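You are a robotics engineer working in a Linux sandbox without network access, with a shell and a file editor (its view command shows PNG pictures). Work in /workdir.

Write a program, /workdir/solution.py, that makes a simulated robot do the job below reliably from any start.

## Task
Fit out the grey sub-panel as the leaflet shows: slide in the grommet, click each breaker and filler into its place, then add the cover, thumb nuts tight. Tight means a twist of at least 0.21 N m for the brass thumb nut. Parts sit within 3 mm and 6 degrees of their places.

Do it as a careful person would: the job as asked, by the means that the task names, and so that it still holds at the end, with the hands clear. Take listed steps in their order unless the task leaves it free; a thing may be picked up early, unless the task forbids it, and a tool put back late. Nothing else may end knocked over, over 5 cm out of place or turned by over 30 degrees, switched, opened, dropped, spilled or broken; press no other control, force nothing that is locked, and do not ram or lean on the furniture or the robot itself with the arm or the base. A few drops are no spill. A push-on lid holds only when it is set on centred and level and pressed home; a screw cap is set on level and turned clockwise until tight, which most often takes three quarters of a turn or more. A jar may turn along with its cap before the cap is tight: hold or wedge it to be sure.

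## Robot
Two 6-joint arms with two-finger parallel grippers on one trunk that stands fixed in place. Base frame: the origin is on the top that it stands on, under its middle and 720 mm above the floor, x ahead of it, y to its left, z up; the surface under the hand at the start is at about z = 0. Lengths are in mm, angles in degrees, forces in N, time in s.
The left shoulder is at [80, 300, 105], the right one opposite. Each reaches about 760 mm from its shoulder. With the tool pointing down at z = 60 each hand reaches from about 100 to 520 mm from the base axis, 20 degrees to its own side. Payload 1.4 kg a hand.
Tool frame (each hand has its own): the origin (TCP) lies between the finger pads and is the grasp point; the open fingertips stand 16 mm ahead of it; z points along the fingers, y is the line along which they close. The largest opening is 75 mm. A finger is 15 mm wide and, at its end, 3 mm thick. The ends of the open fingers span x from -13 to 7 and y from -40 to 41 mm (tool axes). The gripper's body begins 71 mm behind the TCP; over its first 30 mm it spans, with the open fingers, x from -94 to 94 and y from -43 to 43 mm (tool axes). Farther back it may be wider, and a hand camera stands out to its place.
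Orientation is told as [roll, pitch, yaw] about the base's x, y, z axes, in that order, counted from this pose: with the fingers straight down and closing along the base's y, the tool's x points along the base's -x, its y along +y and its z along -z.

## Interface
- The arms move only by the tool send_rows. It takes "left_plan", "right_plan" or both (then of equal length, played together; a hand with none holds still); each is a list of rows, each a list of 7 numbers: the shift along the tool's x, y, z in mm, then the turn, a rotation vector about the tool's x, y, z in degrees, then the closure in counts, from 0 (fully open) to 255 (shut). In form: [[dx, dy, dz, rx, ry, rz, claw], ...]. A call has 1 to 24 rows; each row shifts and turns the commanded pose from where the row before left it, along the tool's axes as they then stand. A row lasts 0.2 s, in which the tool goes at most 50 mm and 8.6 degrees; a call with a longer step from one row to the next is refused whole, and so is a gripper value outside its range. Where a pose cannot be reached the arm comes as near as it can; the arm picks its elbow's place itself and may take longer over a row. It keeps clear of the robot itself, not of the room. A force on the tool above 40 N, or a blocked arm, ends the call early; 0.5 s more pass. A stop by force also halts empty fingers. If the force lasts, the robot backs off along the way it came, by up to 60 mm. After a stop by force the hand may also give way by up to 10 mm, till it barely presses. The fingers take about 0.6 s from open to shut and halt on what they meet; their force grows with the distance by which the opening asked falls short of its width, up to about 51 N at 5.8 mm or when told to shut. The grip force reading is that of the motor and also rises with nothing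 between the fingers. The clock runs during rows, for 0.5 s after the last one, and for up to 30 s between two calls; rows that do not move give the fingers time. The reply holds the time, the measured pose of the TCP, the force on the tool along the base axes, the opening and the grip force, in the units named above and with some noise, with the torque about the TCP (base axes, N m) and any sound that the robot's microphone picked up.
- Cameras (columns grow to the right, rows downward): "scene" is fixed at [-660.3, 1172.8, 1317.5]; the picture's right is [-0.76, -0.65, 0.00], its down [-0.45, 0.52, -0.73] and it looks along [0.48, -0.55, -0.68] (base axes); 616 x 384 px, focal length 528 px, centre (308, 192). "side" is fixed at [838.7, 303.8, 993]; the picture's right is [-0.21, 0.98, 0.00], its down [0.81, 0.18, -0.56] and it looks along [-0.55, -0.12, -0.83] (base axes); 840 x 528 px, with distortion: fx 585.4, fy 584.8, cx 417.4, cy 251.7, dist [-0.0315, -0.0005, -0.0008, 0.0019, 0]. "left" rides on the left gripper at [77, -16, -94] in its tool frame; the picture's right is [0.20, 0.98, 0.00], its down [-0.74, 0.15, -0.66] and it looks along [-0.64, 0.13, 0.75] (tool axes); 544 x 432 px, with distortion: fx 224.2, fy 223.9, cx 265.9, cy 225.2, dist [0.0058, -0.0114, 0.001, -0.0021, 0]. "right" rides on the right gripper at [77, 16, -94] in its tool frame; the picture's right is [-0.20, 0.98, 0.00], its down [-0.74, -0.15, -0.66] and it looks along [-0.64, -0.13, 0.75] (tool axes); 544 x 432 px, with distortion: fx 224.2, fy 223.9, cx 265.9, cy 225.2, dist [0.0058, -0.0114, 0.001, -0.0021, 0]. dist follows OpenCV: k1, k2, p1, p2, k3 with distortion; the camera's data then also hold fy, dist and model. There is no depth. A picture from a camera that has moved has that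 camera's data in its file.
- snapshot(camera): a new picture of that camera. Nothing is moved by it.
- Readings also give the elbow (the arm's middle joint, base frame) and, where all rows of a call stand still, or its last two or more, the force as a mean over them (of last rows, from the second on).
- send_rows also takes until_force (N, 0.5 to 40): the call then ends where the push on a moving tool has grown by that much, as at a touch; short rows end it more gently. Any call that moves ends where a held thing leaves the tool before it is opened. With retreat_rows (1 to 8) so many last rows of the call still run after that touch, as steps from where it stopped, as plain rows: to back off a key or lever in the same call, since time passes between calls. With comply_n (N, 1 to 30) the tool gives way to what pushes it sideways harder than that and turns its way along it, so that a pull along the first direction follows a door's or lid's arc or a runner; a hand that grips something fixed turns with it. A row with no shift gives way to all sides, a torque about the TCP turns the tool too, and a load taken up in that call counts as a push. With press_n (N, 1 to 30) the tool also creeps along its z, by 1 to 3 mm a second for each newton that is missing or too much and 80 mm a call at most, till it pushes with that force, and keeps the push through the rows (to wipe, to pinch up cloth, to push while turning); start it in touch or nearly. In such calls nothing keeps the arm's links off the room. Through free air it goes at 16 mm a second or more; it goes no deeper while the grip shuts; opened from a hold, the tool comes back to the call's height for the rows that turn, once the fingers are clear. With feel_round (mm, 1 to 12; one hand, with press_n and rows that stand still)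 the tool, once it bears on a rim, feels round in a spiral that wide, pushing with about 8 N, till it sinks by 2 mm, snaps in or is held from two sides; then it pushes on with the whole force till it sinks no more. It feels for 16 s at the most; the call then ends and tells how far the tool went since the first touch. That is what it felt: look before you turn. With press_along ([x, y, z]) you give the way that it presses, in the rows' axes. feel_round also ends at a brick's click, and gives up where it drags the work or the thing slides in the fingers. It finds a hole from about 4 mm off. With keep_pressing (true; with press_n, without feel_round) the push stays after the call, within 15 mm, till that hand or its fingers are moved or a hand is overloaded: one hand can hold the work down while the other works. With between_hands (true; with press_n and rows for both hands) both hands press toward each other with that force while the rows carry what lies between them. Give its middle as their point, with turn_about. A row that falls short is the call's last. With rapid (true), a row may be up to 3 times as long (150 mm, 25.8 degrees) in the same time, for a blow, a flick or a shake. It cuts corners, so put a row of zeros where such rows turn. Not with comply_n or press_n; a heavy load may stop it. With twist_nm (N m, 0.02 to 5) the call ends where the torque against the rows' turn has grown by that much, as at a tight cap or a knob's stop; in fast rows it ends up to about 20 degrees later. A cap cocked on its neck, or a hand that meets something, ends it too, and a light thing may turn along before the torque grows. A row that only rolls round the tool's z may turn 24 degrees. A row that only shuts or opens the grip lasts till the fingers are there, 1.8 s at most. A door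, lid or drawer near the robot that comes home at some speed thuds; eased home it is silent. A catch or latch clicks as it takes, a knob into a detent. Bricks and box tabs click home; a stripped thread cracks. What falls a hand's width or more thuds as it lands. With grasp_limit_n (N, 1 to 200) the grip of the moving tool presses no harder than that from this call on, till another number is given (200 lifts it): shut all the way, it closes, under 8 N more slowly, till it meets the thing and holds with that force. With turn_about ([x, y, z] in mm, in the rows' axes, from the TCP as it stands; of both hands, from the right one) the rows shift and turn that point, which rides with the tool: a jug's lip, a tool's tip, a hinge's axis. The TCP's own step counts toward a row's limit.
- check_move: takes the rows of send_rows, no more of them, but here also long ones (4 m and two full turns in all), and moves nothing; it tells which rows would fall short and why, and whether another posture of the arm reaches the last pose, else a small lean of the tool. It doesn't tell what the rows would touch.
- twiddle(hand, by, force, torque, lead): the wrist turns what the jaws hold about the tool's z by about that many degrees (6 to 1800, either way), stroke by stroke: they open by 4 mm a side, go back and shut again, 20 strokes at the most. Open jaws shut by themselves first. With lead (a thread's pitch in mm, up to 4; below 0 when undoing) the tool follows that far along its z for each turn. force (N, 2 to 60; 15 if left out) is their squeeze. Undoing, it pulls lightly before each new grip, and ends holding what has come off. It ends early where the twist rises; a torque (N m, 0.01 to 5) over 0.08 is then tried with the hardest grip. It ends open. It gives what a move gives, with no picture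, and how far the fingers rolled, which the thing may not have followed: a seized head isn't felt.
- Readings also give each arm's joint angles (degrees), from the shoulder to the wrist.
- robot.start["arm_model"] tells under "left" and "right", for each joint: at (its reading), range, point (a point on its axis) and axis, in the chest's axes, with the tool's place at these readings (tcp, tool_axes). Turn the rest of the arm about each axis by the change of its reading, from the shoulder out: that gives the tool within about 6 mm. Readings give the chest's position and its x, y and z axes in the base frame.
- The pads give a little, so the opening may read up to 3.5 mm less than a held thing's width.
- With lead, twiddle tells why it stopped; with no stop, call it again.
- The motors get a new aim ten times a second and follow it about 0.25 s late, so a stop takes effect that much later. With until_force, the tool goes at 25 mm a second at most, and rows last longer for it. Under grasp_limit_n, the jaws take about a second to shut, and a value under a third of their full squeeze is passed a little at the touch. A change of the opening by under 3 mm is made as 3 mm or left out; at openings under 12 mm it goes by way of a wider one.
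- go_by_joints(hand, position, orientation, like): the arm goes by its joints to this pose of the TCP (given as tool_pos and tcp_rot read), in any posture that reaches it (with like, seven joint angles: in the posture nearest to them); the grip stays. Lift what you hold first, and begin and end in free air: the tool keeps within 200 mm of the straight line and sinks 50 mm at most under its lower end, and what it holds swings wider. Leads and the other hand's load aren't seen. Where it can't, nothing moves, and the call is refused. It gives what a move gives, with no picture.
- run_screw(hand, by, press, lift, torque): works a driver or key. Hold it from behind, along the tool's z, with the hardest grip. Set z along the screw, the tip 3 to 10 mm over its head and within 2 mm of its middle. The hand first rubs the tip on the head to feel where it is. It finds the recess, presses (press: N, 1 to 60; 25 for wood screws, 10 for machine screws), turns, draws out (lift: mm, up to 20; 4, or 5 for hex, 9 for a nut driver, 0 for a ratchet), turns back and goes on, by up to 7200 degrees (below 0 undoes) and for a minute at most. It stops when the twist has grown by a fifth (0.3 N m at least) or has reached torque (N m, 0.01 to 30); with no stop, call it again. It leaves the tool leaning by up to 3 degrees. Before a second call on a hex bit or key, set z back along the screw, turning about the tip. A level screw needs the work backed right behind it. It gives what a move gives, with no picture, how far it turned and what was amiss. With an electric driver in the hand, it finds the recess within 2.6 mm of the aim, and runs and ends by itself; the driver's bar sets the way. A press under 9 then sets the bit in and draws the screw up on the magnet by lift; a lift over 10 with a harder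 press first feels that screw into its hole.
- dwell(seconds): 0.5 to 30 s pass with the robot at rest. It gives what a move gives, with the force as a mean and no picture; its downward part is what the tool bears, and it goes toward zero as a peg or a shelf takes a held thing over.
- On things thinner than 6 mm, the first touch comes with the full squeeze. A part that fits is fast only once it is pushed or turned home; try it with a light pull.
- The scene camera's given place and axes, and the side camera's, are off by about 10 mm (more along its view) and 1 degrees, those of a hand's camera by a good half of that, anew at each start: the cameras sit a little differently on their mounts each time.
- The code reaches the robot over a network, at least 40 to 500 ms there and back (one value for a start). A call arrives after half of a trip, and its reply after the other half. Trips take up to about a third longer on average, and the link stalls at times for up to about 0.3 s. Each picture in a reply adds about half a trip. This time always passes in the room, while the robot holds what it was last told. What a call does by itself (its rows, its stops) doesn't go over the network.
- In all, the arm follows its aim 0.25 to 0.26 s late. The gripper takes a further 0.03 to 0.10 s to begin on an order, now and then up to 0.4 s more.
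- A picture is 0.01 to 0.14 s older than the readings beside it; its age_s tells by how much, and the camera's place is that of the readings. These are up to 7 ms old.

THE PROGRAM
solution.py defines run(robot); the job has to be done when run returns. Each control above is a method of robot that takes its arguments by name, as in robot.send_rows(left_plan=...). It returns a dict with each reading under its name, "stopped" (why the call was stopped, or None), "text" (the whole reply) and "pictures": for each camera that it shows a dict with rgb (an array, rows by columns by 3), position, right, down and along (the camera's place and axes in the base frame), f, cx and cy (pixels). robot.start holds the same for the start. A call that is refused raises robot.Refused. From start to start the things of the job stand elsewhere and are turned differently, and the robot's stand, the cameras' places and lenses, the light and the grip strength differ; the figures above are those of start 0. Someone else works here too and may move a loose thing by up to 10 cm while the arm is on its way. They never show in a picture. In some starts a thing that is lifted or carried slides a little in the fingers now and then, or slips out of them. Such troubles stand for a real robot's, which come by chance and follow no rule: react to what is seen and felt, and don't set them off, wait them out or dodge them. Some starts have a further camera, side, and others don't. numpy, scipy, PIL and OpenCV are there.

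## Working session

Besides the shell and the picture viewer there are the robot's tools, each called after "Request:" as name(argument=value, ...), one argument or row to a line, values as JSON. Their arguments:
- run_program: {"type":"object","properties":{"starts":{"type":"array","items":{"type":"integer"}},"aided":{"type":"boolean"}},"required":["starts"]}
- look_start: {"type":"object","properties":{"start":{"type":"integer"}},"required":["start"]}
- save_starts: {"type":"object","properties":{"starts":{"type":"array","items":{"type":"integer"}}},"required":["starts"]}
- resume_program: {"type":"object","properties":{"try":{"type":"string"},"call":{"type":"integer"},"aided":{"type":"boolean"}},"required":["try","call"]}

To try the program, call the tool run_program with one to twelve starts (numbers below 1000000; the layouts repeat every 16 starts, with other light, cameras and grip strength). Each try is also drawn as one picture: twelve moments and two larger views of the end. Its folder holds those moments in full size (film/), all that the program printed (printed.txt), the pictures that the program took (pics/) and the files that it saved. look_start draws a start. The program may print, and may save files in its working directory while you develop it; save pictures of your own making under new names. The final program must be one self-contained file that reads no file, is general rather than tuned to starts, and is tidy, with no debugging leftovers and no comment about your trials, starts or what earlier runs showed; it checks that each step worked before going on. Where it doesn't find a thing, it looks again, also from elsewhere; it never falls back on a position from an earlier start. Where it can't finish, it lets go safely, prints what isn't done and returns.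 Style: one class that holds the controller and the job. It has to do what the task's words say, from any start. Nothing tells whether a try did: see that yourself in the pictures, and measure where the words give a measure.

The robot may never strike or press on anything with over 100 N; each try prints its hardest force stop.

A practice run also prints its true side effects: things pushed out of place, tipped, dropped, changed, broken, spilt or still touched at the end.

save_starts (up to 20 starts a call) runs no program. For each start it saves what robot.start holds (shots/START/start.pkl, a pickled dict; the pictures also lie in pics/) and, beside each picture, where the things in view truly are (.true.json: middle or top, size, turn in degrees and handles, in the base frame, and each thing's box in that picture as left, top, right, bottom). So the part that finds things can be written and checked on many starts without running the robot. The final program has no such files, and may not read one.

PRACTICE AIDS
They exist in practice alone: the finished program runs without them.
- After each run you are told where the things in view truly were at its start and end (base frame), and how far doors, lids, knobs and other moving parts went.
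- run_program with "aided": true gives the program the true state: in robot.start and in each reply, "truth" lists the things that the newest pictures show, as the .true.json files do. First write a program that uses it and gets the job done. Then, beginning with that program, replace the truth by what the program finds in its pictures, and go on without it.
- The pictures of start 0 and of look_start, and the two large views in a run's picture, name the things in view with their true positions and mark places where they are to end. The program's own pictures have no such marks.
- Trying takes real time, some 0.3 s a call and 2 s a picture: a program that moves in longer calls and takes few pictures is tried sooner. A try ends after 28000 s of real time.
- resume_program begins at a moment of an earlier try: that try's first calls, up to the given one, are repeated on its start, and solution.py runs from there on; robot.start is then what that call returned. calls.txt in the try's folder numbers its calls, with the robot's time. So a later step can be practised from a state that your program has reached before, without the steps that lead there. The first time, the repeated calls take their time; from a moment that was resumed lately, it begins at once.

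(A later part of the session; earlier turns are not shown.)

```bash
cd /workdir; cat src/e_look.py src/f_move.py
```

```text
    def body(self, arm, margin=0):
        """An arm's links and hand as boxes, for the other arm to avoid and for pictures to leave out."""
        links = self.links(arm)
        boxes = [("other", about(42), about(42), (0, 300), links[1]), ("other", (0, 290), about(42), (10, 105), links[2]),
                 ("other", about(48), about(48), (-120, 0), links[3]),
                 ("other", (-94, 107), about(60), (-166, -70), links[6]), ("other", (-65, 7), about(60), (-70, 16), links[6])]
        form = shape(boxes)
        form.half += margin
        return Record(kind="arm", shape=form, pose=np.eye(4))

    def surroundings(self):
        """The walls, and what lies beyond this work place."""
        middle = self.panel.pose[Y, 3] if self.panel else -280
        wall, end = middle + WALL_BESIDE_PANEL, middle - WALL_BESIDE_PANEL - 30
        boxes = [("other", (720, 900), about(2000), (0, 900)), ("other", (-200, 900), (wall, wall + 200), (0, 900)),
                 ("other", (-2000, -70), about(2000), (-1, 0)), ("other", about(2000), (end - 2000, end), (-1, 0))]
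        return [FIXTURES] + [Record(shape=shape([box]), pose=np.eye(4)) for box in boxes]

    def scenery(self, view, skip=None):
        """All that may show in a picture."""
        things = [thing for thing in self.things + [view.arm.load] if thing and thing is not skip]
        return things + [self.body(arm) for arm in self.arms if arm is not view.arm]

    def neighbours(self, view, thing, pose):
        """What may show in front of a thing or behind it."""
        eye = view.camera[:3, 3]
        line = carry(pose, thing.shape.middle[None])[0] - eye
        others = [FIXTURES]
        for other in self.scenery(view, thing):
            offset = carry(other.pose, other.shape.middle[None])[0] - eye
            aside = norm(np.cross(offset, line)) / norm(line)
            if aside < other.shape.radius + 1.5 * thing.shape.radius * max(1, norm(offset) / norm(line)):
                others.append(other)
        return others

    def fit(self, view, thing, start, expected, spread, reach=7):
        """Fit a thing's edges to a picture."""
        fit, others = Record(pose=start), self.neighbours(view, thing, start)
        for reaches in ((reach, 0.6 * reach + 1, 3), (3, 2, 2)):
            edges = seen_edges(view, thing, fit.pose, others)
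            if len(edges) < 12:
                return None
            fit = align(view, edges, fit.pose, expected, spread, reaches)
        away = twist_between(expected, fit.pose)
        fit.surprise = away @ np.linalg.solve(spread, away)
        return fit

    def colours_of(self, view, thing, pose):
        """The share of the thing that has the right colours at this pose, and how like each material its cap is."""
        patch = chart(view, pixels_over(view, carry(pose, thing.shape.corners), 700), self.neighbours(view, thing, pose))
        depth, material, _ = cast(view.camera[:3, 3], patch.rays, gather([Record(shape=thing.shape, pose=pose)]))
        shows = depth < patch.depth
        cap = shows & (material == NUMBER.get(thing.kind))
        match = (patch.likeness[shows, material[shows]].sum() + 1) / (shows.sum() + 2)
        return match, patch.likeness[cap].sum(0) / (cap.sum() + 30)

    def spread_of(self, view, thing):
        slopes = self.sensitivity(view.arm, thing, thing.pose)
        return slopes @ self.covariance @ slopes.T + np.diag(np.repeat(np.maximum(standards(thing).floor, (1, 0.4)) / 2, 3) ** 2)

    def track(self, view, thing):
        """Measure a known thing anew. True: it is there. False: it should show but doesn't. None: can't tell."""
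        middle = carry(thing.pose, thing.shape.middle[None])
        distance = norm(middle[0] - view.camera[:3, 3])
        showing = sample(view.clear, pixels_of(view, carry(thing.pose, thing.shape.footprint))).mean()
        needs = standards(thing)
        if showing < needs.showing or distance > SIGHT + thing.shape.radius:
            return None
        spread = self.spread_of(view, thing)
        doubt = np.sqrt(np.trace(spread[:3, :3])) + np.radians(np.sqrt(np.trace(spread[3:, 3:]))) * thing.shape.radius / 2
        doubt *= view.lens["f"] / distance
        for rough in (False, True) if doubt < 5 or not thing.sightings else (True, True):
            start = thing.pose
            if rough:
                edges = seen_edges(view, thing, start, [])
                if len(edges) < 20:
                    return None
                start = rough_align(view, edges, start, 4 * spread, (5, 3.5, 2.5, 2), self.random)
            fit = self.fit(view, thing, start, thing.pose, spread)
            if not fit or len(fit.edges) < (100 if thing is self.panel else 30):
                return None
            match, cap = self.colours_of(view, thing, fit.pose)
            if fit.share > needs.share and fit.support > needs.support and match > 0.55 and fit.surprise < 30:
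                self.absorb(view, thing, fit, needs.floor)
                self.count_sighting(view, thing, fit, cap)
                return True
        return False

    @staticmethod
    def count_sighting(view, thing, fit, cap):
        """A sighting counts if it is from a new place and fixes the thing both ways. All of them decide a cap's colour."""
        thing.misses = 0
        if fit.hold > (1 if thing.shape.radius < 100 else 3) and norm(view.camera[:3, 3] - thing.seen_from) > 40:
            thing.sightings, thing.seen_from = thing.sightings + 1, view.camera[:3, 3]
        thing.votes += cap
        if thing.kind in POLES:
            alike = [colour for colour in POLES if POLES[colour] == POLES[thing.kind]]
            thing.kind = max(alike, key=lambda colour: thing.votes[NUMBER[colour]] + 0.1 * (colour == thing.kind))
            thing.shape = SHAPES[thing.kind]

    def missing(self):
        """The kinds of which fewer are known for sure than there have to be."""
        known = [thing.kind for thing in self.things if thing.sightings > 1 and not thing.misses]
        known += [arm.load.kind for arm in self.arms if arm.load] + INVENTORY[:self.done]
        return [kind for kind in TUMBLES if known.count(kind) < INVENTORY.count(kind)]

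    def guesses(self, view, seed, scenery):
        """What could rest where a pixel looks, and how much of the picture each guess explains."""
        for kind, tumbles in TUMBLES.items():
            form = SHAPES[kind]
            spot = on_level(view, seed[None], min(form.middle[Z], 25))[0]
            reach = min(1.6 * form.radius + 10, form.radius + 50) * view.lens["f"] / norm(spot - view.camera[:3, 3])
            window = np.clip([seed - reach, seed + reach], 0, view.clear.shape[::-1])
            patch = chart(view, np.transpose(grid(*np.linspace(*window, 22).T)), scenery)
            telling = patch.likeness[:, NUMBER.get(kind, form.material[0])] - patch.explained
            if (telling > 0.5).sum() > (2 if form.radius < 100 else 25):
                for tumble, usual in tumbles:
                    pose, gain = best_rest(view, patch, form, resting(kind, tumble), spot[:2], self.random)
                    rays = rays_of(view, seed + 3.0 * np.array([(0, 0), (0, 1), (0, -1), (1, 0), (-1, 0)]))
                    if np.isfinite(cast(view.camera[:3, 3], rays, gather([Record(shape=form, pose=pose)]))[0]).any():
                        yield Record(gain=gain * np.ptp(window, axis=0).prod(), usual=usual, kind=kind, shape=form, pose=pose)

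    def shortlist(self, view, guesses):
        """The two best guesses, by their colours, their edges and how usual they are."""
        most = max([guess.gain for guess in guesses], default=0)
        guesses = [guess for guess in guesses if guess.gain > 0.8 * most]
        for guess in guesses:
            fit = len(guesses) > 1 and self.fit(view, guess, guess.pose, guess.pose, np.diag(np.square([4, 4, 1, 1, 1, 7])))
            guess.merit = guess.gain / most + (fit.share if fit else 0) + 0.15 * guess.usual
        return sorted(guesses, key=lambda guess: -guess.merit)[:2]

    def discover(self, view):
        """Enter what the picture shows and the map lacks, from the thickest unexplained patch on."""
        height, width = view.clear.shape
        pixels = np.transpose(grid(np.arange(0, width, 4.0), np.arange(0, height, 4.0)))
        untried, changed = np.ones((height // 4, width // 4), np.uint8), True
        for _ in range(12):
            if changed:
                scenery = [thing for thing in self.scenery(view) if not getattr(thing, "misses", 0)] + self.surroundings()
                whole = chart(view, pixels, scenery)
                distance = norm(on_level(view, whole.pixels, 15) - view.camera[:3, 3])
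                cells = tuple((whole.pixels // 4).astype(int).T[::-1])
                odd = np.zeros_like(untried)
                odd[cells] = (whole.explained < 0.35) & (distance < SIGHT + 40)
            thickness = (cv2.distanceTransform(odd, cv2.DIST_L2, 3) * untried)[cells] - 0.5
            thickness *= np.where(thickness > 1, 4 * distance / view.lens["f"], 0)
            if thickness.max() < 5 or not self.missing():
                return
            seed = whole.pixels[thickness.argmax()]
            radius = (1.5 * thickness.max() + 12) * view.lens["f"] / distance[thickness.argmax()] / 4
            cv2.circle(untried, tuple(map(int, seed // 4)), int(radius), 0, -1)
            guesses = self.shortlist(view, list(self.guesses(view, seed, scenery)))
            changed = any(self.admit(view, guess.kind, guess.pose) for guess in guesses)

    def admit(self, view, kind, pose):
        """Try a guess; if it holds, it takes the place of what it contradicts."""
        if kind not in self.missing():
            return False
        doubted = [thing for thing in self.things if thing.misses]
        self.things = [thing for thing in self.things if not thing.misses]
        slack = 3 + SHAPES[kind].radius / 20
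        thing = self.add(view.arm, kind, pose, (slack, slack, 7 if SHAPES[kind].radius < 100 else 3))
        found = self.track(view, thing) and thing.sightings > 0
        self.things += doubted
        for other in [other for other in self.things if found and other is not thing]:
            if room_around(carry(thing.pose, thing.shape.footprint), 0, [other]).min() < -5:
                if other is not self.panel and (other.misses or other.sightings < 2):
                    self.forget(other)
                else:
                    found = False
        if found:
            alike = [other for other in self.things if other.kind == kind]
            if len(alike) > INVENTORY[self.done:].count(kind):
                self.forget(max(alike, key=lambda other: (other.misses, -other.sightings)))
        else:
            self.forget(thing)
        return found

    def bar_guesses(self, view):
        """Poses of the panel, from patches that could be its copper bus bar."""
        redness = np.minimum(view.colour[..., 1], view.colour[..., 1] - 2 * view.colour[..., 2])
        warm = (redness > 0.045) & (view.colour[..., 0] > 0.3) & (view.clear > 0)
        _, labels, stats, _ = cv2.connectedComponentsWithStats(cv2.erode(warm.astype(np.uint8), np.ones((3, 3))))
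        for label in np.flatnonzero((stats[:, 4] > 120) & (stats[:, 4] < 9000)):
            spots = on_level(view, np.argwhere(labels == label)[:, ::-1], 16)[:, :2]
            centre, sides, angle = cv2.minAreaRect(spots.astype(np.float32))
            if 8 < min(sides) < 26 and 60 < max(sides) < 210:
                yaw = (angle + 90 * (sides[0] > sides[1]) + 90) % 180 - 90
                for slide in {0, *np.round(np.array([-1, 1]) * max(0, 78 - max(sides) / 2) / 15) * 15}:
                    yield shift(*centre) @ turn(Z, yaw) @ shift(y=slide)

    def seek_panel(self, view):
        """Find the panel without trusting the arm's readings."""
        for guess in self.bar_guesses(view):
            panel = self.panel or self.add(view.arm, "panel", guess, (60, 60, 20))
            ray = (guess[:3, 3] - view.camera[:3, 3]) / norm(guess[:3, 3] - view.camera[:3, 3])
            loose = np.diag(np.square([3.0, 3, 3, 4, 4, 3]))
            loose[:3, :3] += 20**2 * np.outer(ray, ray) + 10**2 * np.outer(guess[:3, Y], guess[:3, Y])
            edges = seen_edges(view, panel, guess, [])
            if len(edges) > 300:
                start = rough_align(view, edges, guess, loose, (7, 5, 3.5, 2.5, 2), self.random)
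                fit = self.fit(view, panel, start, panel.pose, self.spread_of(view, panel))
                if fit and fit.share > 0.53 and fit.agrees.sum() > 230 and fit.surprise < 30:
                    self.absorb(view, panel, fit, standards(panel).floor)
                    self.panel = panel
                    return True
            if not self.panel:
                self.forget(panel)
        return False

    # Moving.

    def obstacles(self, arm, skip=None):
        """All that the arm has to avoid. The leaflet is taken to be everywhere until it is found."""
        others = [thing for thing in self.things if thing is not skip] + self.surroundings()[:3]
        if not any(thing.kind == "leaflet" and thing.sightings > 1 for thing in self.things):
            others.append(Record(shape=shape([("other", (0, 90), about(2000), (0, 320))]), pose=shift(500) @ turn(Y, 29)))
        return others + [self.body(other, 15) for other in self.arms if arm and other is not arm]

    def clearance(self, arm, joints, width, obstacles, load=None):
        """How far the arm keeps from everything at each of these readings; load is points in the tool's frame."""
        links, spheres = self.links(arm, joints), arm.spheres
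        points = np.concatenate([carry(links[:, link], spheres[spheres[:, 0] == link, 1:4]) for link in (1, 2, 3, 6)], 1)
        points += (spheres[:, 5] * np.reshape(width, (-1, 1)) / 2)[..., None] * links[:, 6, None, :3, Y]
        beside_upper_arm = carry(inverse(links[:, 1]), points[:, spheres[:, 0] == 6])
        beside_upper_arm[..., Z] -= np.clip(beside_upper_arm[..., Z], 0, 264)
        own = (norm(beside_upper_arm) - 42 - spheres[spheres[:, 0] == 6, 4]).min(1)
        radii = spheres[:, 4]
        if load is not None:
            points = np.concatenate([points, carry(links[:, 6], load)], 1)
            radii = np.pad(radii, (0, load.shape[-2]))
        return np.minimum(own, np.minimum(points[..., Z] - radii, room_around(points, radii, obstacles)).min(1))

    def slack(self, arm, joints):
        """How many degrees the nearest joint is from its limit, as read or truly; -1 out of reach."""
        margins = np.minimum(joints - JOINT_LOW + np.minimum(arm.errors[:6], 0), JOINT_HIGH - joints - np.maximum(arm.errors[:6], 0))
        return np.nan_to_num(margins.min(-1), nan=-1)

    def eased(self, arm, tools):
        """Readings for these tool poses, leant outward as little as brings them within reach, and that lean."""
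        outward = tools[..., :2, 3] - (60, arm.side * SHOULDER_Y)
        bearing = shift(*np.moveaxis(tools[..., :3, 3], -1, 0)) @ turn(Z, np.degrees(np.arctan2(outward[..., Y], outward[..., X])))
        joints, leans = np.full(tools.shape[:-2] + (6,), np.nan), np.zeros(tools.shape[:-2])
        for lean in (24, 16, 10, 6, 3, 0):
            trial = self.joints_for(arm, bearing @ turn(Y, -lean) @ inverse(bearing) @ tools)
            good = self.slack(arm, trial) > 0.5
            joints[good], leans[good] = trial[good], lean
        return joints, leans

    def send(self, arm, rows, **options):
        """Send rows of shift and turn, with the arm's present claw; the last reply."""
        for first in range(0, len(rows), 24):
            plan = [[*map(float, row), arm.claw] for row in rows[first:first + 24]]
            reply = self.robot.send_rows(**{arm.name + "_plan": plan}, **options)
            self.read(reply)
            self.check_load(arm)
            if reply["stopped"]:
                break
        return reply

    def follow(self, arm, way, pace, **options):
        """Go through these readings, from the present ones, at a share of the top speed."""
        tools = [chain(arm.side, arm.joints)[6:]]
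        for start, end in zip([arm.joints] + way, way):
            coarse = chain(arm.side, np.linspace(start, end, 9))[:, 6]
            steps = twist_between(coarse[:-1], coarse[1:])
            count = int(8 * max(norm(steps[:, :3]).max() / 46, norm(steps[:, 3:]).max() / 8) / pace) + 1
            tools.append(chain(arm.side, np.linspace(start, end, count + 1)[1:])[:, 6])
        tools = np.concatenate(tools)
        rows = twist_between(np.eye(4), inverse(tools[:-1]) @ tools[1:])
        return self.send(arm, np.r_[rows, np.zeros((1, 6))], **options)

    def route(self, arm, goal, width, blind):
        """Readings by way of which the arm gets clear to the goal; blind, it keeps above whatever may lie on the table."""
        obstacles, span = self.obstacles(arm) + [CLUTTER] * blind, goal - arm.joints
        load = carry(arm.load.grip, arm.load.shape.hull) if arm.load else None
        ends = self.clearance(arm, np.array([arm.joints, goal]), width, obstacles, load)
        for scale in (0, 4, 8, 12, 16, 22, 30, 30, 40, 40, 50, 50):
            detours = self.random.normal(size=(12 if scale else 1, 2, 6)) * 0.4 + self.random.normal(size=(12 if scale else 1, 1, 6))
            detours = scale * (detours * (0.4, 0.7, 0.7, 0.6, 0.5, 0.5) - (0, 0.7, 0.4, 0, 0, 0))
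            vias = np.clip(arm.joints + np.outer((0.1, 0.9), span) + detours, JOINT_LOW + 5, JOINT_HIGH - 5) if scale else [[]]
            for via in vias:
                way = [arm.joints, *via, goal]
                path = np.concatenate([np.linspace(a, b, int(np.abs(b - a).max() / 2.5) + 3) for a, b in zip(way, way[1:])])
                gone = np.r_[0, np.cumsum(norm(np.diff(chain(arm.side, path)[:, 6, :3, 3], axis=0)))]
                wanted = np.minimum(ends[0] - 1.5 + 0.15 * gone, ends[1] - 1.5 + 0.15 * (gone[-1] - gone)).clip(None, self.berth(arm))
                if all((self.clearance(arm, path[part], width, obstacles, load) > wanted[part]).all()
                       for part in (slice(2, None, 5), slice(None))):
                    return way[1:]
        raise RuntimeError(f"no clear way for the {arm.name} arm")

    @staticmethod
    def berth(arm):
        """The distance to keep from things on the way."""
        return 16 if arm.panel_looks > 3 else 35

    def travel(self, arm, goal, width=None, blind=False):
        """Go through free air to these readings; empty fingers go to the width on the way."""
        if width is not None:
            arm.claw = claw_for(width)
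        for pace in (0.9, 0.5, 0.3):
            reply = self.follow(arm, self.route(arm, goal, max(arm.width, width or 0), blind), pace)
            if not reply["stopped"]:
                return
        raise RuntimeError(f"the {arm.name} arm is held up: {reply['stopped']}")

    def glide(self, arm, tool, pace=0.3, **options):
        """Go straight to a true pose of the tool, leaning only where it is out of reach."""
        start = self.tool(arm)
        twist = twist_between(start, tool)
        shares = np.linspace(0, 1, int(norm(twist[:3]) / 20) + 2)[1:]
        way = self.eased(arm, nudge(start, np.outer(shares, twist)))[0]
        if np.isnan(way).any():
            raise RuntimeError(f"the {arm.name} arm cannot reach")
        return self.follow(arm, list(way), pace, **options)

    def settle(self, arm, tool, tolerance, tries=4):
        """Correct what the soft joints leave of a short move."""
        for _ in range(tries):
            miss = twist_between(self.tool(arm), tool)
            if norm(miss[:3]) + 0.5 * norm(miss[3:]) < tolerance:
                return
            if self.glide(arm, tool)["stopped"]:
                raise RuntimeError(f"the {arm.name} hand has met something")

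    def rest(self, arm, count=2, **options):
        """Rows that stand still."""
        return self.send(arm, np.zeros((count, 6)), **options)

    def set_fingers(self, arm, width, **options):
        arm.claw = claw_for(width)
        return self.rest(arm, 3, **options)

    def park(self, arm):
        """Fold the arm away to its own side."""
        postures = np.array([(arm.side * swing, -20, 18, -12, 0, 0) for swing in (95, 75, 55, 35, 15, 0, -20)], float)
        room = self.clearance(arm, postures, OPEN_WIDTH, self.obstacles(arm))
        posture = postures[room.clip(None, 24).round().argmax()]
        if np.abs(posture - arm.joints).max() > 4:
            self.travel(arm, posture, OPEN_WIDTH, blind=True)

    def engage(self, arm):
        """Make room for the arm that is to work."""
        self.working = arm
        for other in self.arms:
            if other is not arm:
                self.park(other)
```

```bash
cd /workdir; cat src/g_plan.py src/h_survey.py
```

```text
    # Planning which hand takes a thing how, and where it is set down on the way.

    def station_costs(self, arm, thing, pose, holds, lift, level):
        """The cost of taking or leaving the thing at a pose by each of the grasps; inf where that can't be done.

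        The thing comes or goes by a lift, of which the first part is level."""
        grips = np.array([hold.tool for hold in holds])
        tools, openings = pose @ grips, np.array([hold.opening for hold in holds])
        obstacles = self.obstacles(None, thing)
        exact = self.joints_for(arm, np.stack([tools, shift(z=level) @ tools]))
        eased, leans = self.eased(arm, np.stack([tools @ shift(z=-BACK_OFF), shift(z=lift) @ tools]))
        slack = self.slack(arm, exact).min(0)
        good = (slack > 1) & np.isfinite(eased).all((0, 2)) & (leans[0] <= 16)
        costs = np.full(len(holds), np.inf)
        if good.any():
            touch, backed, lifted, openings = exact[0, good], eased[0, good], eased[1, good], openings[good]
            widths = np.array([hold.width for hold in holds])[good]
            empty = self.clearance(arm, np.r_[touch, (touch + backed) / 2, backed], np.tile(openings, 3), obstacles)
            shut = self.clearance(arm, np.r_[touch, lifted], np.tile(widths, 2), obstacles)
            room = np.r_[empty, shut].reshape(5, -1).min(0)
            tips = carry(tools[good], np.array([(-7, 0, 16), (6, 0, 16)]))[..., Z].min(1)
            crowding = np.where(room > tips - 1.5, 0.3, 1) * 8 / room.clip(0.1)
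            load = carry(self.links(arm, lifted)[:, 6] @ inverse(grips[good]), thing.shape.hull)
            before = room_around(carry(pose, thing.shape.hull), 0, obstacles).min()
            free = room_around(load, 0, obstacles).min(1) > (2 if level else min(2, before - 2))
            costs[good] = np.where((room > 1.5) & free, crowding + 3 / slack[good] + leans[:, good].sum(0) / 15, np.inf)
        return costs

    def spots(self, thing, count):
        """Random poses in which the thing could rest on the open table."""
        tumbles = [UPRIGHT] + [ON_SIDE] * (thing.kind in POLES or thing.kind == "nut" and thing.pose[Z, Z] < -0.5)
        rests = np.array([resting(thing.kind, tumble) for tumble in tumbles])[self.random.integers(len(tumbles), size=4 * count)]
        x, y, yaw = self.random.uniform((110, -450, 0), (480, 500, 360), (4 * count, 3)).T
        poses = shift(x, y + self.panel.pose[Y, 3]) @ turn(Z, yaw) @ rests
        outline = carry(poses, thing.shape.footprint)
        outline[..., Z] = 2
        clear = room_around(outline, 0, self.obstacles(None, thing)).min(1) > 24
        return poses[clear & (room_around(outline, 15, [self.panel]).min(1) > 30)][:count]

    def plan(self, thing, place, spare=False):
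        """The first move of the cheapest chain that brings the thing to its place, or with none out of the way."""
        holds = GRASPS[thing.kind] + SPARE_GRASPS[thing.kind] * spare
        poses = np.concatenate([[thing.pose, *self.goals(place)] if place else [thing.pose], self.spots(thing, 700)])
        middles, numbers = carry(poses, thing.shape.middle[None])[:, 0], np.arange(len(poses))
        is_goal = np.isin(numbers, (1, 2)) if place else norm(middles - middles[0]) > 150
        is_place = is_goal & bool(place)
        grips = np.array([hold.tool for hold in holds])
        costs = np.full((len(poses), len(self.arms), len(holds)), np.inf)
        possible = (poses[:, None, Z, :3] * grips[:, :3, Z]).sum(-1) < -0.65
        possible[is_place] &= [hold.fits for hold in holds]
        reach = np.where(is_place & (thing.kind == "nut"), 450, 670)
        for a, arm in enumerate(self.arms):
            p, h = np.nonzero(possible & (norm(middles[:, :2] - (60, arm.side * SHOULDER_Y)) < reach)[:, None])
            slack = self.slack(arm, self.joints_for(arm, poses[p] @ grips[h]))
            costs[p, a, h] = np.where(slack > 1, 1 + 3 / slack.clip(1), np.inf)
        extra = np.zeros_like(costs) + [hold.cost for hold in holds]
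        extra[is_place] += [hold.tilt / 5 for hold in holds]
        extra[1:] += (norm(middles[1:] - middles[0]) + norm(middles[1:] - middles[1]) * bool(place))[:, None, None] / 400
        for a, h in thing.failures:
            extra[0, a, h:h + 1] += 4
        checked = np.zeros(len(poses), bool)
        for _ in range(120):
            total, steps = cheapest_chain((costs + extra).reshape(len(poses), -1), is_goal)
            if not np.isfinite(total):
                break
            unchecked = [p for p in [0] + [p for _, p in steps[::-1]] if not checked[p]]
            if not unchecked:
                (a, h), p = divmod(steps[0][0], len(holds)), steps[0][1]
                return Record(thing=thing, arm=self.arms[a], hold=holds[h], choice=(a, h), pose=poses[p], last=is_place[p], cost=total)
            p = unchecked[0]
            checked[p] = True
            for a, arm in enumerate(self.arms):
                left = np.flatnonzero(np.isfinite(costs[p, a]))
                if len(left):
                    heights = (place.lift, place.level) if is_place[p] else (LIFT, 0)
                    costs[p, a, left] = self.station_costs(arm, thing, poses[p], [holds[h] for h in left], *heights)
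        return None

    def plan_set_down(self, arm):
        """A spot at which the load can be left as it lies in the fingers."""
        thing = arm.load
        hold = Record(tool=inverse(thing.grip), width=thing.width, opening=min(thing.width + 16, OPEN_WIDTH))
        poses = self.spots(thing, 1500)
        tools = poses @ hold.tool
        good = (tools[:, Z, Z] < -0.5) & (self.slack(arm, self.joints_for(arm, tools)) > 4)
        ways = norm(tools[:, :3, 3] - self.tool(arm)[:3, 3]) + 300 * (1 - poses[:, Z, Z])
        for pose in poses[good][ways[good].argsort()[:80]]:
            if np.isfinite(self.station_costs(arm, thing, shift(z=3) @ pose, [hold], LIFT, 0)[0]):
                return Record(arm=arm, hold=hold, pose=pose)
        raise RuntimeError(f"there is no spot to leave the {thing.kind}")

    def pushing_hand(self, arm, thing, way, length):
        """The clearest start and end of the shut hand for pushing a thing along a level way, and how clear they are."""
        obstacles, middle = self.obstacles(None, thing), carry(thing.pose, thing.shape.middle[None])[0]
        back = middle - way * (200 - cast(middle - 200 * way, way[None], gather([thing]))[0][0])
        low, high = np.array([(-45, -45, -180, 7, 7), (45, 45, 180, 22, max(middle[Z], 10))])
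        trials, best = self.random.uniform(low, high, (900, 5)), Record(room=-np.inf)
        for shrink in (0.08, 0.04, 0.02):
            roll, pitch, yaw, gap, height = trials.T
            starts = (shift(*(back[:2] - np.outer(gap, way[:2])).T, height) @ turn(X, roll) @ turn(Y, pitch) @ turn(Z, yaw)
                      @ DOWN @ shift(z=-16))
            ends = shift(*np.outer(way, length + gap - 5)) @ starts
            stations = [starts @ shift(z=-BACK_OFF), starts, (starts + ends) / 2, ends, ends @ shift(z=-BACK_OFF)]
            joints = self.joints_for(arm, np.stack(stations))
            good = np.flatnonzero(self.slack(arm, joints).min(0) > 2)[:100]
            if not len(good):
                break
            rooms = np.r_[self.clearance(arm, joints[:, good].reshape(-1, 6), 0, obstacles),
                          self.clearance(arm, joints[:2, good].reshape(-1, 6), 0, [thing])].reshape(7, -1).min(0)
            order = good[np.argsort(gap[good] / 10 + height[good] / 20 - rooms.clip(None, 6))[:6]]
            best = Record(room=rooms[good == order[0]][0], arm=arm, start=starts[order[0]], end=ends[order[0]])
            nearby = self.random.choice(trials[order], 50) + self.random.normal(size=(50, 5)) * shrink * (high - low)
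            trials = np.r_[trials[order], nearby.clip(low, high)]
        return best

    def plan_shove(self, thing):
        """A push with the shut fingertips that brings a thing to where it is easier to take."""
        obstacles, pushes, shoves = self.obstacles(None, thing), [], []
        holds = [hold for hold in GRASPS[thing.kind] if (thing.pose @ hold.tool)[Z, Z] < -0.65]
        before = room_around(carry(thing.pose, thing.shape.hull), 0, obstacles).min()
        for heading, length in zip(*grid(np.arange(0, 360, 15), (45, 75, 110))):
            way = (self.panel.pose @ turn(Z, heading))[:3, X]
            poses = shift(*np.outer(way, np.linspace(10, length, 6))) @ thing.pose
            room = room_around(carry(poses, thing.shape.hull), 0, obstacles).min()
            if room > min(2, before - 2) and poses[-1, X, 3] > 50:
                chances = sum(np.isfinite(self.station_costs(arm, thing, poses[-1], holds, LIFT, 0)).sum() for arm in self.arms)
                merit = np.log(chances + 0.1) + min(room, 10) / 5 - length / 60 + self.random.random()
                pushes += [(merit, way, length, poses[-1])] * int(chances > 0)
        for merit, way, length, pose in sorted(pushes, key=lambda push: -push[0])[:24]:
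            shove = max((self.pushing_hand(arm, thing, way, length) for arm in self.arms), key=lambda hand: hand.room)
            shove.thing, shove.pose = thing, pose
            if shove.room > 4:
                return shove
            shoves += [shove] * int(shove.room > 0)
        return max(shoves, key=lambda shove: shove.room, default=None)

    # Finding the things.

    def glance(self, arm):
        return self.view_of(arm, self.robot.snapshot(camera=arm.name)["pictures"][arm.name])

    def look(self, arm):
        """Take a picture and bring all that shows in it up to date."""
        view = self.glance(arm)
        view.panel_found = arm.panel_looks >= 2 and self.track(view, self.panel)
        if not view.panel_found and view.panel_found is not None and not arm.load:
            view.panel_found = self.seek_panel(view)
        arm.panel_looks += bool(view.panel_found)
        if arm.panel_looks >= 3:
            self.review(view)
        return view

    def review(self, view):
        """Measure the known things, drop those that are gone, and enter new ones."""
        for thing in sorted(self.things, key=lambda thing: norm(thing.pose[:3, 3] - view.camera[:3, 3])):
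            if thing is not self.panel and self.track(view, thing) is False:
                thing.misses += 1
                if thing.misses > min(thing.sightings, 3) or self.colours_of(view, thing, thing.pose)[0] < 0.4:
                    self.forget(thing)
        if self.missing():
            self.discover(view)

    def lookouts(self, arm):
        """Clear postures from which the camera looks at the table."""
        postures = self.random.uniform((-120, -25, -62, -32, -40, -104), (120, 60, 40, -11, 40, 104), (9000, 6))
        height = self.links(arm, postures)[:, 6, Z, 3]
        postures = postures[(height > 125) & (height < 230)]
        return postures[self.clearance(arm, postures, OPEN_WIDTH, self.obstacles(arm)) > self.berth(arm) + 3]

    def in_sight(self, arm, joints, points, farthest, steepest):
        """Which of the points the camera has in view at each of the readings, near enough and from high enough."""
        cameras = self.links(arm, joints)[:, 6] @ self.mount(arm)
        local = carry(inverse(cameras), points)
        clear = cv2.erode(hand_mask(arm.lens, arm.side, OPEN_WIDTH, self.mount(arm)), np.ones((25, 25)))
        shows = (sample(clear, project(arm.lens, local)) > 0.5) & (local[..., Z] > 50)
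        return shows & (norm(local) < farthest) & (cameras[:, None, Z, 3] - points[:, Z] > steepest * norm(local))

    def visit(self, arm, posture):
        """Look from a posture, if there is a way to it."""
        try:
            self.travel(arm, posture, OPEN_WIDTH, blind=True)
        except RuntimeError:
            return None
        return self.look(arm)

    def find_panel(self):
        """Search the strip ahead of the robot with both cameras."""
        for arm in self.arms:
            self.look(arm)
        x, y = grid(np.arange(200, 401, 50.0), np.arange(-500, 501, 50.0))
        cells, wanted = np.c_[x, y, 0 * x + 15], np.ones(len(x))
        for arm in [arm for arm in self.arms for _ in range(3)] * 4:
            if self.panel:
                return
            postures = self.lookouts(arm)
            postures = postures[np.abs(postures[:, 0] + 25 * arm.side) < 45]
            seen = self.in_sight(arm, postures, cells, 430, 0.55)
            best = (seen @ wanted / (1 + np.abs(postures - arm.joints).max(1) / 100)).argmax()
            wanted[seen[best]] *= 0.3
            self.visit(arm, postures[best])
        if not self.panel:
            raise RuntimeError("the panel is not found")

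    def calibrate(self, arm):
        """Learn an arm's errors by looking at the panel from very different postures."""
        self.engage(arm)
        x, y = grid(np.linspace(-100, 100, 5), np.linspace(-120, 120, 5))
        visited = [arm.joints]
        while arm.panel_looks < 7 and len(visited) < 16:
            postures = self.lookouts(arm)
            share = self.in_sight(arm, postures, carry(self.panel.pose, np.c_[x, y, 0 * x + 20]), 470, 0.5).mean(1)
            postures = postures[share >= (0.7 if arm.panel_looks > 2 else 0.85) * share.max()]
            visited.append(postures[norm((postures[:, None] - visited) * (2, 2, 2, 3, 2, 0.7)).min(1).argmax()])
            self.visit(arm, visited[-1])
        if arm.panel_looks < 3:
            raise RuntimeError(f"the {arm.name} camera does not find the panel")

    def seek(self, near=None, looks=30):
        """Look round, first near a point, until nothing is missing."""
        x, y = grid(np.arange(-20, 601, 40.0), np.arange(-600, 661, 40.0) + self.panel.pose[Y, 3])
        cells = np.c_[x, y, 0 * x + 15]
        wanted = np.ones(len(cells)) if near is None else 0.01 + np.exp(-(norm(cells[:, :2] - near[:2]) / 130) ** 2)
        for _ in range(looks):
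            missing = self.missing()
            if not missing:
                return
            unsure = [thing for thing in self.things if thing.kind in missing and (thing.misses or thing.sightings < 2)]
            spots = np.concatenate([cells] + [carry(thing.pose, thing.shape.landmarks) for thing in unsure])
            weights = np.r_[wanted, np.full(len(spots) - len(cells), wanted.sum() / 100)]
            choices = []
            for arm in self.arms:
                postures = self.lookouts(arm)
                seen = self.in_sight(arm, postures, spots, SIGHT, 0.55)
                moves = np.abs(postures - arm.joints).max(1)
                merits = seen @ weights * (moves > 15) / (200 + moves + 100 * (arm is not self.working))
                choices.append((merits.max(), arm, postures[merits.argmax()], seen[merits.argmax(), :len(cells)]))
            _, arm, posture, seen = max(choices, key=lambda choice: choice[0])
            self.engage(arm)
            view = self.visit(arm, posture)
            wanted[seen] *= 0.7
            if view:
                eye = view.camera[:3, 3]
                wanted[seen] *= np.where(cast(eye, cells[seen] - eye, gather(self.scenery(view)))[0] > 1, 0.3, 1)
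```

```bash
cd /workdir; cat src/i_handle.py src/j_job.py
```

```text
    # Taking and leaving things.

    def check_load(self, arm):
        """Raise if what the hand held is gone."""
        if arm.load and arm.width < arm.load.width - 7:
            kind, self.lost_at, arm.load = arm.load.kind, self.tool(arm)[:3, 3], None
            raise RuntimeError(f"the {kind} has slipped out of the fingers")

    def measure_load(self, view):
        """Measure how the held thing lies in the fingers. It is trusted to lie as it did unless it has clearly slid."""
        arm, thing = view.arm, view.arm.load
        tool = self.tool(arm)
        lever = np.eye(6)
        lever[:3, 3:] = np.radians(np.cross(np.eye(3), thing.grip[:3, 3])).T
        lever = np.kron(np.eye(2), tool[:3, :3]) @ lever
        firm, loose = (lever @ np.diag(np.square((slide, 0.4, slide, 0.4, swing, 0.4))) @ lever.T
                       for slide, swing in ((0.15, 0.1), (5, 8)))
        fit, edges = self.fit(view, thing, thing.pose, thing.pose, firm, 3), seen_edges(view, thing, thing.pose, [])
        if not fit:
            return False
        for start in (thing.pose, rough_align(view, edges, thing.pose, loose, (5, 3.5, 2.5, 2), self.random)):
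            slid = self.fit(view, thing, start, thing.pose, loose)
            if slid and slid.share > fit.share + 0.12:
                fit = slid
        if fit.share > 0.45:
            thing.pose, thing.grip = fit.pose, inverse(tool) @ fit.pose
        return fit.share > 0.45

    def take(self, move):
        """Grip a thing, after a last look at it, and lift it."""
        arm, thing, hold = move.arm, move.thing, move.hold
        thing.failures.append(move.choice)
        self.lost_at = thing.pose[:3, 3]
        self.engage(arm)
        self.travel(arm, self.eased(arm, thing.pose @ hold.tool @ shift(z=-BACK_OFF))[0], hold.opening)
        self.look(arm)
        if thing.misses or not any(other is thing for other in self.things):
            raise RuntimeError(f"the {thing.kind} is not where it was")
        self.glide(arm, thing.pose @ hold.tool @ shift(z=-BACK_OFF + 8))
        if self.glide(arm, thing.pose @ hold.tool @ shift(z=-3), until_force=20)["stopped"]:
            self.doubt(thing)
            raise RuntimeError(f"the fingers have met something at the {thing.kind}")
        self.track(self.glance(arm), thing)
        self.settle(arm, thing.pose @ hold.tool, 1.2, 3)
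        self.set_fingers(arm, 0)
        if not -5 < arm.width - hold.width < 2.5:
            self.doubt(thing)
            self.set_fingers(arm, hold.opening)
            raise RuntimeError(f"the fingers do not hold the {thing.kind} as they should")
        thing.width, thing.grip = arm.width, centred(inverse(self.tool(arm)) @ thing.pose, inverse(hold.tool))
        self.forget(thing)
        arm.load = thing
        self.glide(arm, shift(z=LIFT) @ self.tool(arm))

    def doubt(self, thing):
        """A thing may have been moved: it has to be found anew."""
        thing.sightings, thing.misses, self.lost_at = 1, 1, thing.pose[:3, 3]

    def tool_for(self, arm, pose):
        """The tool's pose that brings its load to this one."""
        return pose @ inverse(arm.load.grip)

    def bring(self, arm, pose, lift):
        """Carry the load to a place above a pose, and look how it lies in the fingers there."""
        above = self.eased(arm, shift(z=lift) @ self.tool_for(arm, pose))[0]
        if np.isnan(above).any():
            raise RuntimeError(f"the {arm.name} arm cannot reach")
        self.travel(arm, above)
        self.measure_load(self.look(arm))

    def check_room(self, arm, pose):
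        """Raise if the load has slid so that the hand can't leave it at this pose."""
        joints = self.joints_for(arm, self.tool_for(arm, pose)[None])
        if self.slack(arm, joints)[0] < -1 or self.clearance(arm, joints, arm.width + 6, self.obstacles(None))[0] < -2:
            raise RuntimeError(f"the {arm.load.kind} lies badly in the fingers")

    def press(self, arm, force, count=3, slide=(0, 0, 0), **options):
        """Push straight down for some rows, sliding meanwhile by a step in the base frame."""
        axes = self.tool(arm)[:3, :3]
        rows = np.tile(np.r_[slide @ axes / count, 0, 0, 0], (count, 1))
        return self.send(arm, rows, press_n=force, press_along=[*map(float, -axes[Z])], **options)

    def let_go(self, arm, opening):
        """Open the fingers and draw them back."""
        arm.load = None
        self.set_fingers(arm, opening)
        self.glide(arm, self.tool(arm) @ shift(z=-BACK_OFF))

    def set_down(self, move):
        """Leave the load on the table, and find it there again."""
        arm, kind = move.arm, move.arm.load.kind
        self.bring(arm, move.pose, LIFT)
        self.check_room(arm, shift(z=3) @ move.pose)
        if self.glide(arm, shift(z=8) @ self.tool_for(arm, move.pose), until_force=15)["stopped"]:
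            self.look(arm)
            raise RuntimeError(f"the {kind} has met something on its way down")
        self.settle(arm, shift(z=4) @ self.tool_for(arm, move.pose), 2, 2)
        self.press(arm, 3, 4)
        x, y, _, _, _, yaw = twist_between(move.pose, arm.load.pose)
        thing = self.add(arm, kind, nudge(move.pose, (x, y, 0, 0, 0, yaw)), (3, 3, 3))
        thing.sightings, thing.votes, self.lost_at = 2, arm.load.votes, thing.pose[:3, 3]
        self.let_go(arm, move.hold.opening)
        self.look(arm)

    def shove(self, move):
        """Push a thing along the table with the shut fingertips."""
        arm, thing, before = move.arm, move.thing, move.thing.pose[:3, 3]
        self.engage(arm)
        self.set_fingers(arm, 0)
        self.travel(arm, self.joints_for(arm, move.start @ shift(z=-BACK_OFF)))
        self.look(arm)
        if thing.misses:
            raise RuntimeError(f"the {thing.kind} is not where it was")
        correction = shift(*thing.pose[:3, 3] - before)
        self.glide(arm, correction @ move.start @ shift(z=-BACK_OFF + 8))
        if not self.glide(arm, correction @ move.start @ shift(z=-3), until_force=15)["stopped"]:
            self.settle(arm, correction @ move.start, 2, 2)
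            self.glide(arm, correction @ move.end, until_force=15)
            thing.pose = shift(*(self.tool(arm) - move.end)[:2, 3]) @ move.pose
        self.doubt(thing)
        self.glide(arm, self.tool(arm) @ shift(z=-BACK_OFF))

    def withdraw(self, arm):
        """Get a hand out of a tight spot: straight up with a load, else back along its fingers."""
        load = carry(arm.load.grip, arm.load.shape.hull) if arm.load else None
        for _ in range(3):
            if self.clearance(arm, arm.joints[None], arm.width, self.things + [CLUTTER] * (not arm.load), load)[0] > 10:
                return
            self.glide(arm, shift(z=25) @ self.tool(arm) if arm.load else self.tool(arm) @ shift(z=-25), until_force=25)

    # The job.

    def goals(self, place):
        """The two poses in which a part fits its place."""
        return self.panel.pose @ place.pose @ turn(Z, np.array([0, 180]))

    def goal(self, place, thing):
        """The pose in its place that is nearest to the thing's."""
        poses = self.goals(place)
        if thing.kind == "nut":
            return nudge(poses[0], (0, 0, 0, 0, 0, twist_between(poses[0], thing.pose)[5]))
        return max(poses, key=lambda pose: pose[:3, X] @ thing.pose[:3, X])

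    def height(self, arm, place):
        """How far the load is above its place."""
        return (arm.load.pose - self.goal(place, arm.load))[Z, 3]

    def wiggle(self, arm, place):
        """Rub the load to and fro over its place, lightly, till it drops in."""
        start, sent = self.tool(arm), np.zeros(3)
        for x, y in ((0, 3), (0, -3), (3, 0), (-3, 0), (2, 5), (2, -5), (-2, -5), (-2, 5)):
            if self.height(arm, place) < place.entered:
                break
            step = self.panel.pose[:3, :3] @ (x, y, 0) - sent
            sent += step
            self.press(arm, 4, int(norm(step) / 1.2) + 1, slide=step)
        if sent.any():
            self.press(arm, 4, 3, slide=(self.tool(arm)[:3, 3] - start[:3, 3] - sent) * (1, 1, 0))

    def push_home(self, arm, place):
        """Press the load into its place. True if it is home: a breaker by its click, the rest by their height."""
        if place.kind not in POLES:
            if self.height(arm, place) < place.entered and place.kind != "nut":
                self.press(arm, 10, 5)
            return self.height(arm, place) < place.home
        snaps = self.snaps
        for force in (12, 30, 30):
            if self.snaps == snaps:
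                self.press(arm, force, 6)
        if self.snaps == snaps and self.height(arm, place) < place.entered:
            self.glide(arm, shift(z=-8) @ self.tool(arm), 0.1, until_force=12)
        return self.snaps > snaps

    def enter(self, arm, place, goal):
        """Bring the load over its place, let it down till it is in, and push it home."""
        aside = shift(*self.panel.pose[:3, Y] * place.aside)
        self.bring(arm, aside @ goal, place.lift)
        for _ in range(3):
            self.check_room(arm, self.goal(place, arm.load))
            self.glide(arm, aside @ shift(z=place.level + 4) @ self.tool_for(arm, self.goal(place, arm.load)), until_force=15)
            self.measure_load(self.look(arm))
            self.settle(arm, shift(z=place.level) @ self.tool_for(arm, self.goal(place, arm.load)), 1.0, 6)
            self.press(arm, 4, 3 + int(place.level / 3.5))
            self.wiggle(arm, place)
            home = self.push_home(arm, place)
            self.press(arm, 2, 4)
            if home:
                return
            self.glide(arm, shift(z=place.level + 4 - self.height(arm, place)) @ self.tool(arm), until_force=25)
            self.measure_load(self.glance(arm))
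        raise RuntimeError(f"the {place.kind} does not go in")

    def stroke(self, arm, place, height):
        """Readings that turn the hand clockwise on a nut at this height, as far as the wrist allows."""
        tools = self.goals(place)[0] @ shift(z=height) @ turn(Z, np.arange(0, 360, 7.5)) @ GRASPS["nut"][0].tool
        joints = self.joints_for(arm, tools)
        joints = joints[self.slack(arm, joints) > 3]
        joints = joints[np.argsort(-joints[:, 5])]
        joints = joints[self.clearance(arm, joints, 42, self.obstacles(arm)) > 1]
        return max(np.split(joints, np.flatnonzero(np.diff(joints[:, 5]) < -12) + 1), key=len)

    def tighten(self, arm, friction):
        """Turn on in small steps for as long as the nut resists. True once it is tight."""
        most = 0
        for step in range(30):
            if self.slack(arm, arm.joints) < 3 or step > 8 and most < 0.1:
                break
            twist = self.send(arm, [(0, 0, 0, 0, 0, 3), np.zeros(6), np.zeros(6)])[arm.name + "_moment"][Z] - friction
            if min(twist, most + 0.12) > TIGHT:
                return True
            most = max(most, twist)
        return False

    def screw_down(self, arm, place):
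        """Run the nut that the hand holds down its stud, stroke by stroke, and tighten it."""
        height, arm.load, turned, frictions = self.height(arm, place), None, 0, [0.05]
        while turned < 2 * THREAD_TURN:
            way = self.stroke(arm, place, max(height - THREAD_PITCH * turned / 360, 0.5))
            if turned:
                self.set_fingers(arm, 42)
                self.follow(arm, list(way[way[:, 5] > arm.joints[5] + 2][::-1]), 1)
                self.settle(arm, self.links(arm, way[0])[6], 1.5, 2)
                self.set_fingers(arm, 0)
            if not 22 < arm.width < 30:
                raise RuntimeError("the nut is not on its stud")
            start, options = arm.joints[5], {"press_n": 3} if turned < 360 else {}
            reply = self.follow(arm, list(way[way[:, 5] < start - 2]), 1, twist_nm=0.2, **options)
            turned += max(start - arm.joints[5], 30)
            if not reply["stopped"]:
                frictions.append(reply[arm.name + "_moment"][Z])
            elif self.tighten(arm, max(np.median(frictions), 0)):
                return turned
        raise RuntimeError("the nut does not get tight")

    def fit_in(self, move, place):
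        """Put the load into its place; from then on it is a part of the panel."""
        arm, thing = move.arm, move.arm.load
        self.enter(arm, place, move.pose)
        pose = self.goal(place, thing)
        if place.kind == "nut":
            self.screw_down(arm, place)
        self.let_go(arm, move.hold.width + 10)
        self.check_place(self.glance(arm), thing, pose)
        self.panel.shape = shape(self.panel.shape.boxes + placed(inverse(self.panel.pose) @ pose, thing.shape.boxes))
        self.done += 1

    def check_place(self, view, thing, pose):
        pass

    def make_room(self, place, things):
        """No part can be brought to the place as things stand: move one of them, or what crowds it or the place."""
        holds, goals = [hold for hold in GRASPS[place.kind] if hold.fits], self.goals(place)
        costs = [self.station_costs(arm, things[0], goal, holds, place.lift, place.level) for arm in self.arms for goal in goals]
        centres = [thing.pose[:3, 3] for thing in things] if np.isfinite(costs).any() else [goals[0, :3, 3]]
        loose = [(norm(centres - thing.pose[:3, 3]).min() - thing.shape.radius, thing) for thing in self.things if thing.kind in GRASPS]
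        for distance, thing in sorted(loose, key=lambda pair: pair[0] * self.random.uniform(0.7, 1.3)):
            if distance < 130:
                move = not any(thing is other for other in things) and self.plan(thing, None, spare=True)
                if move:
                    self.take(move)
                    return self.set_down(move)
                move = self.plan_shove(thing)
                if move:
                    return self.shove(move)
        raise RuntimeError(f"no way is found to bring a {place.kind} to its place")

    def advance(self, place):
        """One move toward filling a place."""
        self.seek(self.lost_at)
        things = [thing for thing in self.things if thing.kind == place.kind and thing.sightings and not thing.misses]
        if not things:
            self.lost_at = None
            raise RuntimeError(f"no {place.kind} is found")
        moves = [move for thing in things if (move := self.plan(thing, place))]
        moves = moves or [move for thing in things if (move := self.plan(thing, place, spare=True))]
        if not moves:
            return self.make_room(place, things)
        move = min(moves, key=lambda move: move.cost)
        self.take(move)
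        return self.fit_in(move, place) if move.last else self.set_down(move)

    def tidy_hands(self):
        """After a trouble, get the working hand into free air and its load onto the table."""
        arm = self.working
        self.withdraw(arm)
        if arm.load:
            self.measure_load(self.glance(arm))
            self.set_down(self.plan_set_down(arm))

    def fill(self, place):
        """Work on a place till it is filled, getting over the troubles on the way."""
        done, trouble = self.done, None
        for _ in range(16):
            try:
                if trouble:
                    self.tidy_hands()
                trouble = None
                self.advance(place)
            except RuntimeError as error:
                trouble = error
            if self.done > done:
                return
        raise trouble or RuntimeError(f"the {place.kind} does not get to its place")

    def work(self):
        self.find_panel()
        for arm in self.arms:
            self.calibrate(arm)
        for place in PLACES:
            self.fill(place)
        for arm in self.arms:
            self.park(arm)
```

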